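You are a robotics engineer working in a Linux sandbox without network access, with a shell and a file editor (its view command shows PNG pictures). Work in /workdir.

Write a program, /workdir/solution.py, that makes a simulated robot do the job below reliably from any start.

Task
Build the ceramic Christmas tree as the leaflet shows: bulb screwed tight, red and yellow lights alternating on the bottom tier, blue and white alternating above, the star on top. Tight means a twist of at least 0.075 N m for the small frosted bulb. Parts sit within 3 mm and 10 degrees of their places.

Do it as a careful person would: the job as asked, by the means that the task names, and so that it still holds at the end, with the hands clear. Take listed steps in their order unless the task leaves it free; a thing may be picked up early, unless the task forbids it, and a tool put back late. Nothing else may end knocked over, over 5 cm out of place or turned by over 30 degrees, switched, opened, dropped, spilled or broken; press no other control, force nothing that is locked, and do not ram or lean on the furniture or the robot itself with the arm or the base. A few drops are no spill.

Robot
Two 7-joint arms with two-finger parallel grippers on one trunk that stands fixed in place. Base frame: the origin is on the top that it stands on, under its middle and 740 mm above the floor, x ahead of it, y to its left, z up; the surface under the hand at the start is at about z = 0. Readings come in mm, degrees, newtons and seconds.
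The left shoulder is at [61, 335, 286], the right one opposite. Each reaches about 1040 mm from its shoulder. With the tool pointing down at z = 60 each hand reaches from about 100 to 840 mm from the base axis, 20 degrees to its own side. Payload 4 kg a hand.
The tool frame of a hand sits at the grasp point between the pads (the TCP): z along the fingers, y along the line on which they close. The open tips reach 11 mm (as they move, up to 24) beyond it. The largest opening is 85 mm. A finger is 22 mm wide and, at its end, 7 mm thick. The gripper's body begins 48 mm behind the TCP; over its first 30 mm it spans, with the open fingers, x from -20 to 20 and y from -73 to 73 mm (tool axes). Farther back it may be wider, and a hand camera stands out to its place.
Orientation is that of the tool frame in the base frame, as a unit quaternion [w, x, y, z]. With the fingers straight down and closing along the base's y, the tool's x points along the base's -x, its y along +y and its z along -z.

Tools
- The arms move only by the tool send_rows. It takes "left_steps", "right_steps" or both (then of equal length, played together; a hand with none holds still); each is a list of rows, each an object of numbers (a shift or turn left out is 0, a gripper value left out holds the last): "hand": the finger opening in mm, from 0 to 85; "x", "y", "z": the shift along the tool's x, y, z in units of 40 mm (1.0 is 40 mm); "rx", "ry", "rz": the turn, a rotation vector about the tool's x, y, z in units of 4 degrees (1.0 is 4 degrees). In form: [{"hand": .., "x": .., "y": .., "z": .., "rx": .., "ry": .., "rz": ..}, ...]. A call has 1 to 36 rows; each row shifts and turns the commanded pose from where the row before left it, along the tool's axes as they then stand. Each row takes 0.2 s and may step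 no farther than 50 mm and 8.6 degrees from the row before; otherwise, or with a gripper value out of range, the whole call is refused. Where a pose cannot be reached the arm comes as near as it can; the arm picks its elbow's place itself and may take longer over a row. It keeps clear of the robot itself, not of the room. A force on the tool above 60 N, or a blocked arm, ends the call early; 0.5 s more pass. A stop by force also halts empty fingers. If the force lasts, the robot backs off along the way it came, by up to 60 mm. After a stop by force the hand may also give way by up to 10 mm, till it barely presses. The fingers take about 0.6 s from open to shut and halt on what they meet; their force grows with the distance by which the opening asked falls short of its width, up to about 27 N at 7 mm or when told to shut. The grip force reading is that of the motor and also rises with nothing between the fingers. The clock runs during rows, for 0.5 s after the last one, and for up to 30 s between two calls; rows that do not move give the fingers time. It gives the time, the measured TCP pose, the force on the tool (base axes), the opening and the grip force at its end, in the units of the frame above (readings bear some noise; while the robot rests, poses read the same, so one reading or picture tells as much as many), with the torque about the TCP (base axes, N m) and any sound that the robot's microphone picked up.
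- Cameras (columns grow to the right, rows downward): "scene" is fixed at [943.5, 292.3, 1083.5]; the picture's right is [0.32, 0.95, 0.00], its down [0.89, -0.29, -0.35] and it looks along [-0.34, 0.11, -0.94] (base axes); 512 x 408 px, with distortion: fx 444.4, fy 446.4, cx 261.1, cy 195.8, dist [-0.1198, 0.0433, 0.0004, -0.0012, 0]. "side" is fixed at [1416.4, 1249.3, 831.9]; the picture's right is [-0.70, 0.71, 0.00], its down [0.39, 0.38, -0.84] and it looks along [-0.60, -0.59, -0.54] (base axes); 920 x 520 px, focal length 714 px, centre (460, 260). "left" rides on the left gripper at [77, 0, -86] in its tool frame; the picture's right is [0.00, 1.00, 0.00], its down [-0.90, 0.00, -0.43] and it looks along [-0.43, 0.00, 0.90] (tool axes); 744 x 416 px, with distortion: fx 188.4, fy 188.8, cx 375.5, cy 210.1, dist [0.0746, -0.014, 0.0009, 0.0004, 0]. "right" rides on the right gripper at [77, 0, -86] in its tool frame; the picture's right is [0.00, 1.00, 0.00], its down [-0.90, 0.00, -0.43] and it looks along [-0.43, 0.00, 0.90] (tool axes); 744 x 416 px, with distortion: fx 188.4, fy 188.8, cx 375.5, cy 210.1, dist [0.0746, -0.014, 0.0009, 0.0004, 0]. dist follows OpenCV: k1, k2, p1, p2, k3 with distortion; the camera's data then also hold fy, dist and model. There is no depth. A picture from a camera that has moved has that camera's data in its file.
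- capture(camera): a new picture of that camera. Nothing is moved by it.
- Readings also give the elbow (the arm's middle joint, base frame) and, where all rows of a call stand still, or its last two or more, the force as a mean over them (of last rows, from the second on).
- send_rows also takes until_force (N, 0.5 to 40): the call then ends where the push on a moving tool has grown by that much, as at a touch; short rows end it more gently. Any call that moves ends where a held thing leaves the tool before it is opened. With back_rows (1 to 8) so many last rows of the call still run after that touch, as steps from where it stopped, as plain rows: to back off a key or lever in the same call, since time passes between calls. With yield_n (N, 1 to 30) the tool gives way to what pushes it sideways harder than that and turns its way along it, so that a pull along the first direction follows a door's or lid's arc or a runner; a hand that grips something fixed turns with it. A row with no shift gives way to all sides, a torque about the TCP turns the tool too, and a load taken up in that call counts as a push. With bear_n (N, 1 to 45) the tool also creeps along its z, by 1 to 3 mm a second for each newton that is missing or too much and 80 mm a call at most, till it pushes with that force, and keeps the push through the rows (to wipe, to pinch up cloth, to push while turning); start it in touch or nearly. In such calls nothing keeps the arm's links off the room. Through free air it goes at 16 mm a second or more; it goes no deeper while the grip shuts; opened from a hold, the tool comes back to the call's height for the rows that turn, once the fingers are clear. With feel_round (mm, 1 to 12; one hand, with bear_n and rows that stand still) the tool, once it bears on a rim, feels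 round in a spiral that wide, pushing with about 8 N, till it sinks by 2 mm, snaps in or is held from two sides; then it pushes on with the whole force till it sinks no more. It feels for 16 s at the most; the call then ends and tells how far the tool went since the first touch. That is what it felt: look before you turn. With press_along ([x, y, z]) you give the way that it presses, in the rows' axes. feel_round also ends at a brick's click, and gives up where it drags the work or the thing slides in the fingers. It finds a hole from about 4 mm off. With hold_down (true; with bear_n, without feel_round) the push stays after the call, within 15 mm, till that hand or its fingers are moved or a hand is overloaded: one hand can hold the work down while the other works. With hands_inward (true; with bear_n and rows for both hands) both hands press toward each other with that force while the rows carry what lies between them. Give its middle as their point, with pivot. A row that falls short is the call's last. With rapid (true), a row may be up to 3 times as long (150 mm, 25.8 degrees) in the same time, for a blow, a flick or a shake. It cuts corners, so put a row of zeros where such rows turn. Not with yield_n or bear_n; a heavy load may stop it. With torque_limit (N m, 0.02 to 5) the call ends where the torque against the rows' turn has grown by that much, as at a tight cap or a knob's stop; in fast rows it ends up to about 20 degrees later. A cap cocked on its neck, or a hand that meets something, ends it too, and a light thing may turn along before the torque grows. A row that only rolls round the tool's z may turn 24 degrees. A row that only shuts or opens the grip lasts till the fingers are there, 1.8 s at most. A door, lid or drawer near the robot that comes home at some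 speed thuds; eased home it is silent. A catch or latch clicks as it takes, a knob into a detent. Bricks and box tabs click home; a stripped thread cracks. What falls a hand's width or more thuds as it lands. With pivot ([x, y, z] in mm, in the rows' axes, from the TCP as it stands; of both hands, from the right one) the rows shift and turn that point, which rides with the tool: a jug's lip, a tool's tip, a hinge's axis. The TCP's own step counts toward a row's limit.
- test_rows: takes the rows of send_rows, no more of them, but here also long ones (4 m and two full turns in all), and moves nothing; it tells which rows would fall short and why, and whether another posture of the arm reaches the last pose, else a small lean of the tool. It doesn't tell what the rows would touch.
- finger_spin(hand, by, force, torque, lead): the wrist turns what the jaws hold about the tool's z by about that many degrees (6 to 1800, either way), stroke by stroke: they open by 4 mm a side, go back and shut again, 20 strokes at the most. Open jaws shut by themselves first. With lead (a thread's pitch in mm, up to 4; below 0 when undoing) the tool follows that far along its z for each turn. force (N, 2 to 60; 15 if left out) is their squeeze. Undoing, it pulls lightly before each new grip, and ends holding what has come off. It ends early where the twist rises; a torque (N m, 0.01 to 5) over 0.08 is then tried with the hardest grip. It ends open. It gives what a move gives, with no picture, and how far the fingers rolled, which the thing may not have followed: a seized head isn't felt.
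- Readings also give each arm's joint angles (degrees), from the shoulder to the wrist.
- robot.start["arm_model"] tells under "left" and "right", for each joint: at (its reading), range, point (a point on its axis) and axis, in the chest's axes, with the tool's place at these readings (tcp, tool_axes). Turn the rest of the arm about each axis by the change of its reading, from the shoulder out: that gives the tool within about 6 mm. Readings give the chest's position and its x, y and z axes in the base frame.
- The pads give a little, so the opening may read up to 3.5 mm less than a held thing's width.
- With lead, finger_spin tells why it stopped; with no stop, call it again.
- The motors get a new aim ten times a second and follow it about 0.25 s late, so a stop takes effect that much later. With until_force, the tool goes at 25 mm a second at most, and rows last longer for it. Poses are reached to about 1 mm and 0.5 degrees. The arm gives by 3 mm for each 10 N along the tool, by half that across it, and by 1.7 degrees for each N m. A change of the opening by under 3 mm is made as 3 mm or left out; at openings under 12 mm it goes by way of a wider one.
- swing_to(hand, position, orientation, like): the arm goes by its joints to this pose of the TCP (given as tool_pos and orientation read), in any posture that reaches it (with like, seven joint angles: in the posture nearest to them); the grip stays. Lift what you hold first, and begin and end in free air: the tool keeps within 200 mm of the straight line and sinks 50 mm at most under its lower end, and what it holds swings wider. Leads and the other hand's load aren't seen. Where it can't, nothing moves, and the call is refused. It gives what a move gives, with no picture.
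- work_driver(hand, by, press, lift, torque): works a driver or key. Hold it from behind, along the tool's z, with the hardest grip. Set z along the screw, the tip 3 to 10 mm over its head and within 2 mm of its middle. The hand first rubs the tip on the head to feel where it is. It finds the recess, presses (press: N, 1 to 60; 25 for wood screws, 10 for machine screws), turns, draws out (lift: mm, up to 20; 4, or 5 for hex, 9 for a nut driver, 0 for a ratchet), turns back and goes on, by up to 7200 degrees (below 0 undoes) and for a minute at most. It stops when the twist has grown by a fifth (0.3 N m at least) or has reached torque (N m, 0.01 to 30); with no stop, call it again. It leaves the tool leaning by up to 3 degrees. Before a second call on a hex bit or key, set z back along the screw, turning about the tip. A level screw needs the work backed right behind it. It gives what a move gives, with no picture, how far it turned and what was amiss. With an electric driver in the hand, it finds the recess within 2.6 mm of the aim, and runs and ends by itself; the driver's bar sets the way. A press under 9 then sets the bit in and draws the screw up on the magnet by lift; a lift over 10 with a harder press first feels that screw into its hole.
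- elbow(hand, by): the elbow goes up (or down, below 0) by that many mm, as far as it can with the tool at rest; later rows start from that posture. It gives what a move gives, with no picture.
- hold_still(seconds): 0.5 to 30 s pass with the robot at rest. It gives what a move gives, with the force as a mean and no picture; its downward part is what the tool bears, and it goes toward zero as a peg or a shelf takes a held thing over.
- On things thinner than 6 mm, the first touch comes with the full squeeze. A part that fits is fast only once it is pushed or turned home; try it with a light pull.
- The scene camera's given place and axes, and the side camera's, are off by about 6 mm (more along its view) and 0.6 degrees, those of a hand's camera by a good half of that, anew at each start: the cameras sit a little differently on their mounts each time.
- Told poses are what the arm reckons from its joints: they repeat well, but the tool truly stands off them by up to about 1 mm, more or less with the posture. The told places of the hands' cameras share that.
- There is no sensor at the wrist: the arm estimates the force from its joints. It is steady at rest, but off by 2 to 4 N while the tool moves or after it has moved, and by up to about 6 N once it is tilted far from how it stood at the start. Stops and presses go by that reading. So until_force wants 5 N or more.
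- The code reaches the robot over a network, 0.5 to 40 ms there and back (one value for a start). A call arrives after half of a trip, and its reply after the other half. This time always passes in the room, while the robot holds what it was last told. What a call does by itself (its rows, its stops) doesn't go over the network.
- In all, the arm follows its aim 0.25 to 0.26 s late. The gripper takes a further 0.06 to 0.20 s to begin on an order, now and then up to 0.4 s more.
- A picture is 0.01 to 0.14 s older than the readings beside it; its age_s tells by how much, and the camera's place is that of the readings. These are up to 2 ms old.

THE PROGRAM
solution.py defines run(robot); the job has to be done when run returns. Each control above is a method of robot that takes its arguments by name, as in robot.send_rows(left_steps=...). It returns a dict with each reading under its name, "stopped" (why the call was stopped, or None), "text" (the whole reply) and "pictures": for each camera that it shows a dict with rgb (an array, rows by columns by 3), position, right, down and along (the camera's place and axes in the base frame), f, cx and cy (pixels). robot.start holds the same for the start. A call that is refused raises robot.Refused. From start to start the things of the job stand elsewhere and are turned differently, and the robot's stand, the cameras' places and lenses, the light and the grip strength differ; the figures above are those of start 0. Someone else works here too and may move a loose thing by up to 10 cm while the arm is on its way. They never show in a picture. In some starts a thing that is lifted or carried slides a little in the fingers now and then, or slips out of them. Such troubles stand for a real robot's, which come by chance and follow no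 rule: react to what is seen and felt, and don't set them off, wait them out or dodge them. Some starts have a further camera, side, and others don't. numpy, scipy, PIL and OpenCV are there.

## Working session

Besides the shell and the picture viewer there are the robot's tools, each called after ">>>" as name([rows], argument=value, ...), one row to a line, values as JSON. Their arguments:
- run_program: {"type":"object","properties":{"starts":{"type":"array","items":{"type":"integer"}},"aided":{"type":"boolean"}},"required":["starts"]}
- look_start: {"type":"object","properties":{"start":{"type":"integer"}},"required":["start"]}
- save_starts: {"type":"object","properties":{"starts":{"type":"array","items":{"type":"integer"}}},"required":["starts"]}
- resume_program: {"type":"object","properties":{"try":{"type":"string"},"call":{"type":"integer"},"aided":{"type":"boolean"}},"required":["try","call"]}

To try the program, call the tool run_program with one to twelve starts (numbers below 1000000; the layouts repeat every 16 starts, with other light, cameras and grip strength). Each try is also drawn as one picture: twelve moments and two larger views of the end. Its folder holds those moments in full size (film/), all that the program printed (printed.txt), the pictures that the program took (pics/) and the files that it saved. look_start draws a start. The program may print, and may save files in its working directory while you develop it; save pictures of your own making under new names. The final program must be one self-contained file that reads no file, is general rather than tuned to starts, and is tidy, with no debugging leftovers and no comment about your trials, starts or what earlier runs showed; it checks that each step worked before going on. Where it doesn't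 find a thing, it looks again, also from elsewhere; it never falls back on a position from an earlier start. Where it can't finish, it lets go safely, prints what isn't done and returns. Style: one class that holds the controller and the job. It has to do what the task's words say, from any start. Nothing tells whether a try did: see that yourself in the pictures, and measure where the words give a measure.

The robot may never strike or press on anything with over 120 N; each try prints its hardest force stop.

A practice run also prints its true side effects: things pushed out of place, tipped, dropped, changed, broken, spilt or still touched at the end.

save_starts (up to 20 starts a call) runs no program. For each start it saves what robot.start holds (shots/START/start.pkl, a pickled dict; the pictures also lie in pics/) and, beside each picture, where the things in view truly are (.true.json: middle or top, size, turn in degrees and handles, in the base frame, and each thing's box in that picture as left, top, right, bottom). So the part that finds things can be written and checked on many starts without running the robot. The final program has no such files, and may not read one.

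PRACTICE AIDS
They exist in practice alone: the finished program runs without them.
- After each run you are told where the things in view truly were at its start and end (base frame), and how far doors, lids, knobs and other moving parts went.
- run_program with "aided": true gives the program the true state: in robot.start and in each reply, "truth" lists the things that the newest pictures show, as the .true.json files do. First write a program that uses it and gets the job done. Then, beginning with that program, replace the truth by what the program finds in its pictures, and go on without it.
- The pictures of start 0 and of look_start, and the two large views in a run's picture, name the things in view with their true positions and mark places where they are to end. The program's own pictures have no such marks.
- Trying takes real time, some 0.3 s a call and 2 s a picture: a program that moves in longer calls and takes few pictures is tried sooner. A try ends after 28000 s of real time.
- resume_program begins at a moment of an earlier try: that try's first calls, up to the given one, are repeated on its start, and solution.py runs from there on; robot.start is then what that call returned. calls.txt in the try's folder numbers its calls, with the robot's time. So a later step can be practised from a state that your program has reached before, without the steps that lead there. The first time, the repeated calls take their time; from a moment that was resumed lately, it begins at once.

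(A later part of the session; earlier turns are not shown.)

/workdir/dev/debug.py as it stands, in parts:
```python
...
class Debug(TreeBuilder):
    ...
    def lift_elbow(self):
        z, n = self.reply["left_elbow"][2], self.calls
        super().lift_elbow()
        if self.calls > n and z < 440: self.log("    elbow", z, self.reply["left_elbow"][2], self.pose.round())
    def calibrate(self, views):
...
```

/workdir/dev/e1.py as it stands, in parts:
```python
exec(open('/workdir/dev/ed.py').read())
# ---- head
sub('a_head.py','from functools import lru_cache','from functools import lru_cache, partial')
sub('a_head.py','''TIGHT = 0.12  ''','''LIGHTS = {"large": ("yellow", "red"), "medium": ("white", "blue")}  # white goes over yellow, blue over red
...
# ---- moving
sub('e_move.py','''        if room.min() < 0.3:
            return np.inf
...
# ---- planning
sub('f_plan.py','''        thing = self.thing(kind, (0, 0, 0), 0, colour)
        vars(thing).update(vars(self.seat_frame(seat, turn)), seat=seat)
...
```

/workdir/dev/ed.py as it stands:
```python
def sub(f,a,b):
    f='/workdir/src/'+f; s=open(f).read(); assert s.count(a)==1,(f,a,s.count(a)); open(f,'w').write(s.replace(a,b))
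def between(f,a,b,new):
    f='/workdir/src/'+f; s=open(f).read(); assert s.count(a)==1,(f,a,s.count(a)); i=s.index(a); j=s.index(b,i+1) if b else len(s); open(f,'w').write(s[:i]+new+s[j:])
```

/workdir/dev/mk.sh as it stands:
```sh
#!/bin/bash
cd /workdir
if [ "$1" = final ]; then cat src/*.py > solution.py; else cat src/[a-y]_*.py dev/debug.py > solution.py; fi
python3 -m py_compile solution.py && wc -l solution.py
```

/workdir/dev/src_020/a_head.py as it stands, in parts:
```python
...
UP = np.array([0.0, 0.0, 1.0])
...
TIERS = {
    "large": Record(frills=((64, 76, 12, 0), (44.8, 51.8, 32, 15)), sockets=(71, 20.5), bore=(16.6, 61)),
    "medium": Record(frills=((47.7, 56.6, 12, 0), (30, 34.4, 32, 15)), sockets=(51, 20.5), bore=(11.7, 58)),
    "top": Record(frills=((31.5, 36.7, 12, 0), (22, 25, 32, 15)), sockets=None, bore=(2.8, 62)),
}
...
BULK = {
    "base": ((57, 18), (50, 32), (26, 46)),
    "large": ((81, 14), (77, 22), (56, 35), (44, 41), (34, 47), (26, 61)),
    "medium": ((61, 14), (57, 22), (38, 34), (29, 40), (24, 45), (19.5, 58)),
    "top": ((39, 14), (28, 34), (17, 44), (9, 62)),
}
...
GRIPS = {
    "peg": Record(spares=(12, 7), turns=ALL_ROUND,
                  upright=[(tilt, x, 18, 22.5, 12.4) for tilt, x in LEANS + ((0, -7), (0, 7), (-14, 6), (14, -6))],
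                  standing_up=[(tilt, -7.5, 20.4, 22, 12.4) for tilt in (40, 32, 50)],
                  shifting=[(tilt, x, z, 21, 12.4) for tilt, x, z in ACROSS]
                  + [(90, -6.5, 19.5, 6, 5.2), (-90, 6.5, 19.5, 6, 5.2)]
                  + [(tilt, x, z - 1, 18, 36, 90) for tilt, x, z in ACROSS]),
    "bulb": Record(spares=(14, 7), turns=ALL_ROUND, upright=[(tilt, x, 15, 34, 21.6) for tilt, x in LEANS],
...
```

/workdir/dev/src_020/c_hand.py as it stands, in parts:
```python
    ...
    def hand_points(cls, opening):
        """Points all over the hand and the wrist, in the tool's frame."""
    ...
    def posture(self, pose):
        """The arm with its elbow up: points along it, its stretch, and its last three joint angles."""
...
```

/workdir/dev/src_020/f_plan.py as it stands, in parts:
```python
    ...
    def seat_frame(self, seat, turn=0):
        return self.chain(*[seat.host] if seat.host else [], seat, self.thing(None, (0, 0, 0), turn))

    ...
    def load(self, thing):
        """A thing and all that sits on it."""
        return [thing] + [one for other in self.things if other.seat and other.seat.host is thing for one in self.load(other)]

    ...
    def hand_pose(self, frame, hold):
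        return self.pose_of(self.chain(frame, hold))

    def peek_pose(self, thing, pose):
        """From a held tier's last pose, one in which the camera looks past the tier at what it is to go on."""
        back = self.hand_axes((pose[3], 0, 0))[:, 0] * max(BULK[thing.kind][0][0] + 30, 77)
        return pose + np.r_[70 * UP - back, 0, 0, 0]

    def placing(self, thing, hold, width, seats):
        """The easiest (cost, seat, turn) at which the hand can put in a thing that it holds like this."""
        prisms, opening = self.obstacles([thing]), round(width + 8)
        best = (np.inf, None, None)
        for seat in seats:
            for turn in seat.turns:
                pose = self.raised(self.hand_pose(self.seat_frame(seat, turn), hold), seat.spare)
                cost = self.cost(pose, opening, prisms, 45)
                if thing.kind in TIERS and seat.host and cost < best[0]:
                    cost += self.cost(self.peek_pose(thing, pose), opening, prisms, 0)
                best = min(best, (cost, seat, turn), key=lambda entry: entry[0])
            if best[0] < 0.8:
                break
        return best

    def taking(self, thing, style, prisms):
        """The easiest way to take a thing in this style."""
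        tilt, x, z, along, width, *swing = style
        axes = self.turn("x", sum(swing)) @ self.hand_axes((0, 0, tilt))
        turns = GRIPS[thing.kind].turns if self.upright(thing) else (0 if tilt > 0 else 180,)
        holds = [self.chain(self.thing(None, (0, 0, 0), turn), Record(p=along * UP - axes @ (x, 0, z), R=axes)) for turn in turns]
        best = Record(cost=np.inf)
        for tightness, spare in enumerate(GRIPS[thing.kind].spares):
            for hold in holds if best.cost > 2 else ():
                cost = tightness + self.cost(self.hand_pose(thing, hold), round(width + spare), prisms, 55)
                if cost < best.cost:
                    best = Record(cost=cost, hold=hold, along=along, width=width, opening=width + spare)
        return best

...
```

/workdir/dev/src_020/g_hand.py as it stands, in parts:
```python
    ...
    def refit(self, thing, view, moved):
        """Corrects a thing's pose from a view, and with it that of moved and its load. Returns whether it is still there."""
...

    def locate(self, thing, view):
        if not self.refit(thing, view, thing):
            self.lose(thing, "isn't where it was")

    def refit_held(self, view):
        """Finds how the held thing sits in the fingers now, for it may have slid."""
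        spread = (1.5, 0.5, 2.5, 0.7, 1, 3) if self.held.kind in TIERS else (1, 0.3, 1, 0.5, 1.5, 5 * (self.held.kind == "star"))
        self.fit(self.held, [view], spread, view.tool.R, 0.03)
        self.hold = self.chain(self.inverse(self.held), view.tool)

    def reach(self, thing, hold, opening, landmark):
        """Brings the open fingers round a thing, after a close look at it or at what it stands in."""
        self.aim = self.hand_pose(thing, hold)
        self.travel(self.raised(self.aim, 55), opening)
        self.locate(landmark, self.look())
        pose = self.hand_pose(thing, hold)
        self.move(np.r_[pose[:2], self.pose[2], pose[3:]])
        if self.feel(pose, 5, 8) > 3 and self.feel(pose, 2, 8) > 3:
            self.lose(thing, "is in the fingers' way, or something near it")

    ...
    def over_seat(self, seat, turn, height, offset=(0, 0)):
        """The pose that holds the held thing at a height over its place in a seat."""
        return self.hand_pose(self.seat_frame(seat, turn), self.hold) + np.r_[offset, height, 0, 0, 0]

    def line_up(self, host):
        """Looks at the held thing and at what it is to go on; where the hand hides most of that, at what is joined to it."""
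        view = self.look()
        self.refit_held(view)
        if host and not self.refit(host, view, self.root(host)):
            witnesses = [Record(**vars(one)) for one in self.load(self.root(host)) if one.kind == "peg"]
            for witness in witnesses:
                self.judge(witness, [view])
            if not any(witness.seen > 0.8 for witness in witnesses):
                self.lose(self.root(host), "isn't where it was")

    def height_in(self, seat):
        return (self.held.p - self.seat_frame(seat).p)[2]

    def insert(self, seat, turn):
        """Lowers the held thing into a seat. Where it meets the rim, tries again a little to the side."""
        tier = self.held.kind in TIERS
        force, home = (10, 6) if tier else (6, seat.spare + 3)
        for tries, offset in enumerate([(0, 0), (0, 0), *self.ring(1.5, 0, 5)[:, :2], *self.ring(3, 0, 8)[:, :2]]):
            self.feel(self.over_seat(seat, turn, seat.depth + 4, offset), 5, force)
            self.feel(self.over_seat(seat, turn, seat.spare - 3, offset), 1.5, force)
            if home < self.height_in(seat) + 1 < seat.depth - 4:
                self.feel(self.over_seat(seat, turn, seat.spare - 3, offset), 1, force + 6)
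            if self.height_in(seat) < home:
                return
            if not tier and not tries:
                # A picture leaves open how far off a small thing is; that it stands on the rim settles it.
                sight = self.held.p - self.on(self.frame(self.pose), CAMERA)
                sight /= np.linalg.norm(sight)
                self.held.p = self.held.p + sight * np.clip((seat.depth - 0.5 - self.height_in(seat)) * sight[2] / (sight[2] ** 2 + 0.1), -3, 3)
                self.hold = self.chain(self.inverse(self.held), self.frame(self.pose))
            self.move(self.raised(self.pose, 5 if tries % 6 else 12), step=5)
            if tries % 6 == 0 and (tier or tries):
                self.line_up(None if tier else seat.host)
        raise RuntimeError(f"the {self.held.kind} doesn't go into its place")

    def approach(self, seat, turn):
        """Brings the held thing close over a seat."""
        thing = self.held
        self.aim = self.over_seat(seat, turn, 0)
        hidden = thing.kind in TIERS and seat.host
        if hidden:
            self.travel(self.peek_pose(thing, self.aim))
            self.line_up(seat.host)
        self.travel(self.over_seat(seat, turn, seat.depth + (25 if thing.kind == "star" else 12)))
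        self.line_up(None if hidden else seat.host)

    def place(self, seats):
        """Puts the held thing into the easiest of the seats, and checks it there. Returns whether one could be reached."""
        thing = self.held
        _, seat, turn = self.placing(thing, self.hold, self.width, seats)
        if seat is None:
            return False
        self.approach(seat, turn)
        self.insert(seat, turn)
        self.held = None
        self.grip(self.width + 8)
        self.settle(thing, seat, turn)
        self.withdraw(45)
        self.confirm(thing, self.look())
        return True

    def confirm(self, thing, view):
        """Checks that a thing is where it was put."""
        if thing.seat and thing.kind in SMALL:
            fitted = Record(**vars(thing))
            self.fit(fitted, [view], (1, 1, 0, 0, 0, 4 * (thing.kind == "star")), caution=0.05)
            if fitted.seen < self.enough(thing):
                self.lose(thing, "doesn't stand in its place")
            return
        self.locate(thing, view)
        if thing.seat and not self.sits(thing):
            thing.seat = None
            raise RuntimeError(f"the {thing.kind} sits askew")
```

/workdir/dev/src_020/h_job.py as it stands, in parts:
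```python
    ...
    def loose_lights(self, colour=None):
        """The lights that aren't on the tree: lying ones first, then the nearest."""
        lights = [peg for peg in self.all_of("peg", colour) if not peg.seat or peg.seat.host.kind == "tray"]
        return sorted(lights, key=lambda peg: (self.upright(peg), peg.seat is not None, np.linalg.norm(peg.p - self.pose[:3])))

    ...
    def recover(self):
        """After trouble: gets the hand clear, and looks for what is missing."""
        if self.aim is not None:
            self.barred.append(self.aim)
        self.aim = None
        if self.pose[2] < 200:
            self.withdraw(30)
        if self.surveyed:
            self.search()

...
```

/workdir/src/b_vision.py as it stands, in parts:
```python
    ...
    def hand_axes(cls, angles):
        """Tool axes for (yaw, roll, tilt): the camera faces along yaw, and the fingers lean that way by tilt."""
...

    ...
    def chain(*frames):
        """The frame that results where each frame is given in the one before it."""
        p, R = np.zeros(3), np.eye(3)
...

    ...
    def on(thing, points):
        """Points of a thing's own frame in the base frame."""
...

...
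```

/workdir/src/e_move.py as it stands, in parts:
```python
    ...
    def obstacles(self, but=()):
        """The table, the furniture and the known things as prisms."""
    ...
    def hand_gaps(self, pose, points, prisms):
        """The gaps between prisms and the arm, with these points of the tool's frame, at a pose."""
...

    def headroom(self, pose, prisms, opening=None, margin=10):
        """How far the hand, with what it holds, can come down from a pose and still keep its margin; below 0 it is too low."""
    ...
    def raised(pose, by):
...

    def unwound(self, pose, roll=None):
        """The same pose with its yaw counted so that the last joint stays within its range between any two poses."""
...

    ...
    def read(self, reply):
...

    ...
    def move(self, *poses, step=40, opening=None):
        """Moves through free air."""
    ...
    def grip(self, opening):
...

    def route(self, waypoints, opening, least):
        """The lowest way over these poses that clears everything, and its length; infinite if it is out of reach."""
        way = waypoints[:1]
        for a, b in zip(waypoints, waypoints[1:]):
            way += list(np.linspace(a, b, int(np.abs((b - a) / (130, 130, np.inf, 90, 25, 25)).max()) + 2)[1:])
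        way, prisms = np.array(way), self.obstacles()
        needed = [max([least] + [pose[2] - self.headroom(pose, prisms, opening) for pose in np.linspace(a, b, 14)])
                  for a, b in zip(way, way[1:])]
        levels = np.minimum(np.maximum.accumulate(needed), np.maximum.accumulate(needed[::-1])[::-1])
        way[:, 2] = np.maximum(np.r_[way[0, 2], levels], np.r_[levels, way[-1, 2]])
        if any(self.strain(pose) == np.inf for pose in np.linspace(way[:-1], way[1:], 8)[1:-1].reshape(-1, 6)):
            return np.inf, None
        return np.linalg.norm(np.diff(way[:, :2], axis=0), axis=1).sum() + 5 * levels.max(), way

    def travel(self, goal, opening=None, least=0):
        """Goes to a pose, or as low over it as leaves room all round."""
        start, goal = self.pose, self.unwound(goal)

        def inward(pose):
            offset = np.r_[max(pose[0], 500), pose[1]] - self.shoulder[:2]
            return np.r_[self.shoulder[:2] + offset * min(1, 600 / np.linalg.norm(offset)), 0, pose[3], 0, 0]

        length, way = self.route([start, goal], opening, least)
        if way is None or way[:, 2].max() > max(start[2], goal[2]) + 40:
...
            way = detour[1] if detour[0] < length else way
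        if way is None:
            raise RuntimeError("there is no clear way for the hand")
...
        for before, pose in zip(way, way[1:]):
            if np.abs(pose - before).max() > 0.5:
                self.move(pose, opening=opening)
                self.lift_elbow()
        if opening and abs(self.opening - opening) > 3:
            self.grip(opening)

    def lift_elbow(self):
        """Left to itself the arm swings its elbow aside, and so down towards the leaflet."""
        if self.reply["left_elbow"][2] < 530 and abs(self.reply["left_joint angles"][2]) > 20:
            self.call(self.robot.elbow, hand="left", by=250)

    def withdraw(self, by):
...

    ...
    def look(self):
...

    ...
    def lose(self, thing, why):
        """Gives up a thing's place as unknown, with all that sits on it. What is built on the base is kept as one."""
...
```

View /workdir/v/a.png

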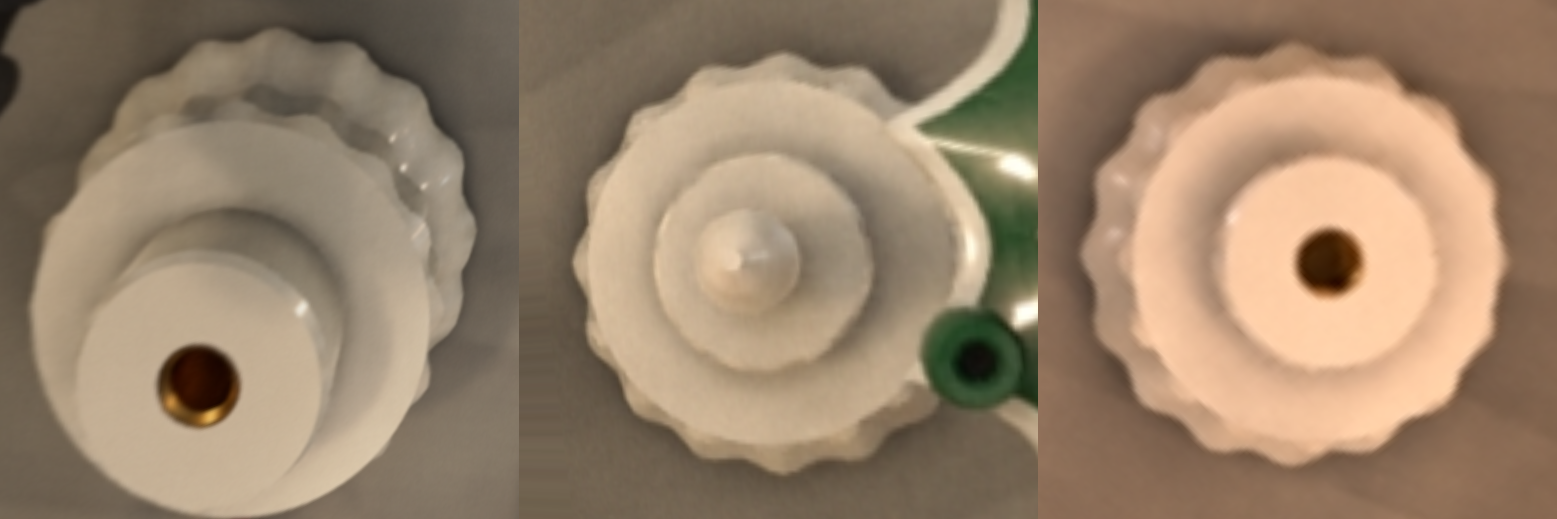

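```bash
cd /workdir; export OMP_NUM_THREADS=1; cp dev/src_020/b_vision.py src/b_vision.py; python3 - <<'E'
exec(open('/workdir/dev/ed.py').read())
between('f_plan.py','    def peek_pose(','    def taking(','''    def peek_pose(self, thing, pose):
        """From a held thing's last pose, one in which the camera looks past it and the fingers at what it is to go on."""
        back = max(BULK[thing.kind][0][0] + 30, 77) if thing.kind in TIERS else 35
        return pose + np.r_[70 * UP - back * self.hand_axes((pose[3], 0, 0))[:, 0], 0, 0, 0]

    def placing(self, thing, hold, width, seats):
        """The easiest (cost, seat, turn) at which the hand can put in a thing that it holds like this."""
        prisms, opening = self.obstacles([thing]), round(width + 8)
        best = (np.inf, None, None)
        for seat in seats:
            for turn in seat.turns:
                pose = self.raised(self.hand_pose(self.seat_frame(seat, turn), hold), seat.spare)
                cost = self.cost(pose, opening, prisms, 45)
                if seat.host and cost < best[0]:
                    cost = max(cost, self.cost(self.peek_pose(thing, pose), opening, prisms, 0))
                best = min(best, (cost, seat, turn), key=lambda entry: entry[0])
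            if best[0] < 0.8:
                break
        return best

''')
between('g_hand.py','    def line_up(','    def height_in(','''    def line_up(self, seat, turn):
        """Looks at the held thing and at what it is to go on, and brings it close over its seat."""
        thing, host = self.held, seat.host
        self.aim = self.over_seat(seat, turn, 0)
        if host:
            self.travel(self.peek_pose(thing, self.aim))
            view = self.look()
            self.refit_held(view)
            self.refit_stack(host, view)
            if thing.kind in TIERS:
                # The play of the tiers must not add up, so each goes a little towards the base's axis.
                inward = (self.root(host).p - host.p) @ host.R * (1, 1, 0)
                seat.p = seat.p * UP + inward / max(np.linalg.norm(inward), 1)
        self.travel(self.over_seat(seat, turn, seat.depth + 12))
        if thing.kind in TIERS or not host:
            self.refit_held(self.look())

''')
sub('g_hand.py','''    def refit_held(self, view):''','''    def refit_stack(self, host, view):
        """Corrects the pose of what a thing is to go on. The tiers shift a little on one another, so each is fitted."""
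        root = self.root(host)
        parts = [part for part in self.load(root) if part.kind in TIERS] or [root]
        for part in parts:
            if not self.refit(part, view, root if part is parts[0] else part) and part is host:
                self.lose(root, "isn't where it was")

    def refit_held(self, view):''')
sub('g_hand.py','''            if tries % 6 == 0 and (tier or tries):
                self.line_up(None if tier else seat.host)
''','''            if tries % 6 == 0 and (tier or tries):
                self.line_up(seat, turn)
''')
between('g_hand.py','    def approach(','    def place(','')
sub('g_hand.py','self.approach(seat, turn)','self.line_up(seat, turn)')
sub('g_hand.py','''        self.locate(landmark, self.look())
''','''        if not self.refit(landmark, self.look(), landmark):
            self.lose(self.root(landmark), "isn't where it was")
''')
between('g_hand.py','    def locate(','    def refit_stack(','')
sub('g_hand.py','''        self.locate(thing, view)
        if thing.seat and''','''        if not self.refit(thing, view, thing):
            self.lose(thing, "isn't where it was put")
        if thing.seat and''')
between('e_move.py','    def route(','    def lift_elbow(','''    def route(self, waypoints, opening, least):
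        """The lowest way over these poses that clears everything, and how awkward it is; infinite if it is out of reach."""
        way = waypoints[:1]
        for a, b in zip(waypoints, waypoints[1:]):
            way += list(np.linspace(a, b, int(np.abs((b - a) / (130, 130, np.inf, 60, 17, 17)).max()) + 2)[1:])
        way, prisms = np.array(way), self.obstacles()
        needed = [max([least] + [pose[2] - self.headroom(pose, prisms, opening) for pose in np.linspace(a, b, 14)])
                  for a, b in zip(way, way[1:])]
        levels = np.minimum(np.maximum.accumulate(needed), np.maximum.accumulate(needed[::-1])[::-1])
        way[:, 2] = np.maximum(np.r_[way[0, 2], levels], np.r_[levels, way[-1, 2]])
        strain = max(map(self.strain, np.linspace(way[:-1], way[1:], 8)[1:-1].reshape(-1, 6)))
        return strain + max(levels.max() - max(waypoints[0][2], waypoints[-1][2]), 0) / 20, way

    def travel(self, goal, opening=None, least=0):
        """Goes to a pose, or as low over it as leaves room all round. Where the straight way is awkward, goes by the middle."""
        start, goal = self.pose, self.unwound(goal)

        def inward(pose):
            offset = np.r_[max(pose[0], 500), pose[1]] - self.shoulder[:2]
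            return np.r_[self.shoulder[:2] + offset * min(1, 600 / np.linalg.norm(offset)), 0, pose[3], 0, 0]

        cost, way = self.route([start, goal], opening, least)
        if cost > 2:
            detour_cost, detour = self.route([start, inward(start), inward(goal), goal], opening, least)
            cost, way = (detour_cost, detour) if detour_cost + 1 < cost else (cost, way)
        if cost == np.inf:
            raise RuntimeError("there is no clear way for the hand")
        way = [start, *way, self.raised(goal, max(-self.headroom(goal, self.obstacles(), opening), 0))]
        for before, pose in zip(way, way[1:]):
            if np.abs(pose - before).max() > 0.5:
                self.move(pose, opening=opening)
                self.lift_elbow()
        if opening and abs(self.opening - opening) > 3:
            self.grip(opening)

''')
sub('h_job.py','''        if self.pose[2] < 200:
            self.withdraw(30)
''','''        self.lift_elbow()
        if self.pose[2] < 200:
            self.withdraw(30)
''')
sub('a_head.py','''                  + [(90, -6.5, 19.5, 6, 5.2), (-90, 6.5, 19.5, 6, 5.2)]''','''                  + [(90, -6.5, 19.5, 6, 5.2), (-90, 6.5, 19.5, 6, 5.2)]
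                  + [(tilt, x, 19.5, 27, 12.2) for tilt, x in ((90, 7), (-90, -7), (90, -7), (-90, 7))]''')
s=open('dev/debug.py').read()
s=s.replace("if self.calls > n and z < 440:","if z < 410:")
open('dev/debug.py','w').write(s)
E
dev/mk.sh; cat > dev/t10.py <<'E'
exec(open('/workdir/dev/off.py').read())
b,v=load('runs/020_start17/v068.pkl')
b2,_=load('runs/020_start17/v065.pkl'); b.things=b2.things; b.held=None
for peg in b.loose_lights('white'):
    print(peg.p,peg.R[:,2]); pr=b.obstacles([peg])
    for st in GRIPS['peg'].shifting:
        o=b.taking(peg,st,pr)
        if o.cost<np.inf: print(st,o.cost,b.hand_pose(peg,o.hold))
E
python3 dev/t10.py
```

```text
1529 solution.py
[517.34 499.16   6.2 ] [-0.7   0.72  0.  ]
```

```bash
cd /workdir; export OMP_NUM_THREADS=1; cat >> dev/t10.py <<'E'
for tilt in (90,80,75,65,55,100,105,115,125):
  for sgn in (1,-1):
   for x in (-7,7):
    for along in (21,27):
      t=sgn*tilt; axes=b.hand_axes((0,0,t)); hold=b.chain(b.thing(None,(0,0,0),0 if t>0 else 180),Record(p=along*UP-axes@(x,0,20.5),R=axes))
      pose=b.hand_pose(peg,hold); be,ab=b.hand_gaps(pose,b.hand_points(19),pr); room=np.maximum(be-1.5,2.5*ab)
      if room[:,1:].min()>-3: print(t,x,along,pose.round(),np.round(b.posture(pose)[2]),round(b.strain(pose),1),room[:,0].min().round(1),room[:,1:].min().round(1))
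E
python3 dev/t10.py
```

```text
[517.34 499.16   6.2 ] [-0.7   0.72  0.  ]
-75 -7 27 [490. 527.  24. -46.   0.  15.] [-29.  31. -67.] 0.0 -4.7 -1.8
```

```bash
cd /workdir; python3 - <<'E'
exec(open('/workdir/dev/ed.py').read())
sub('a_head.py','''
                  + [(tilt, x, 19.5, 27, 12.2) for tilt, x in ((90, 7), (-90, -7), (90, -7), (-90, 7))]''','')
E
dev/mk.sh
```

```text
1528 solution.py
```

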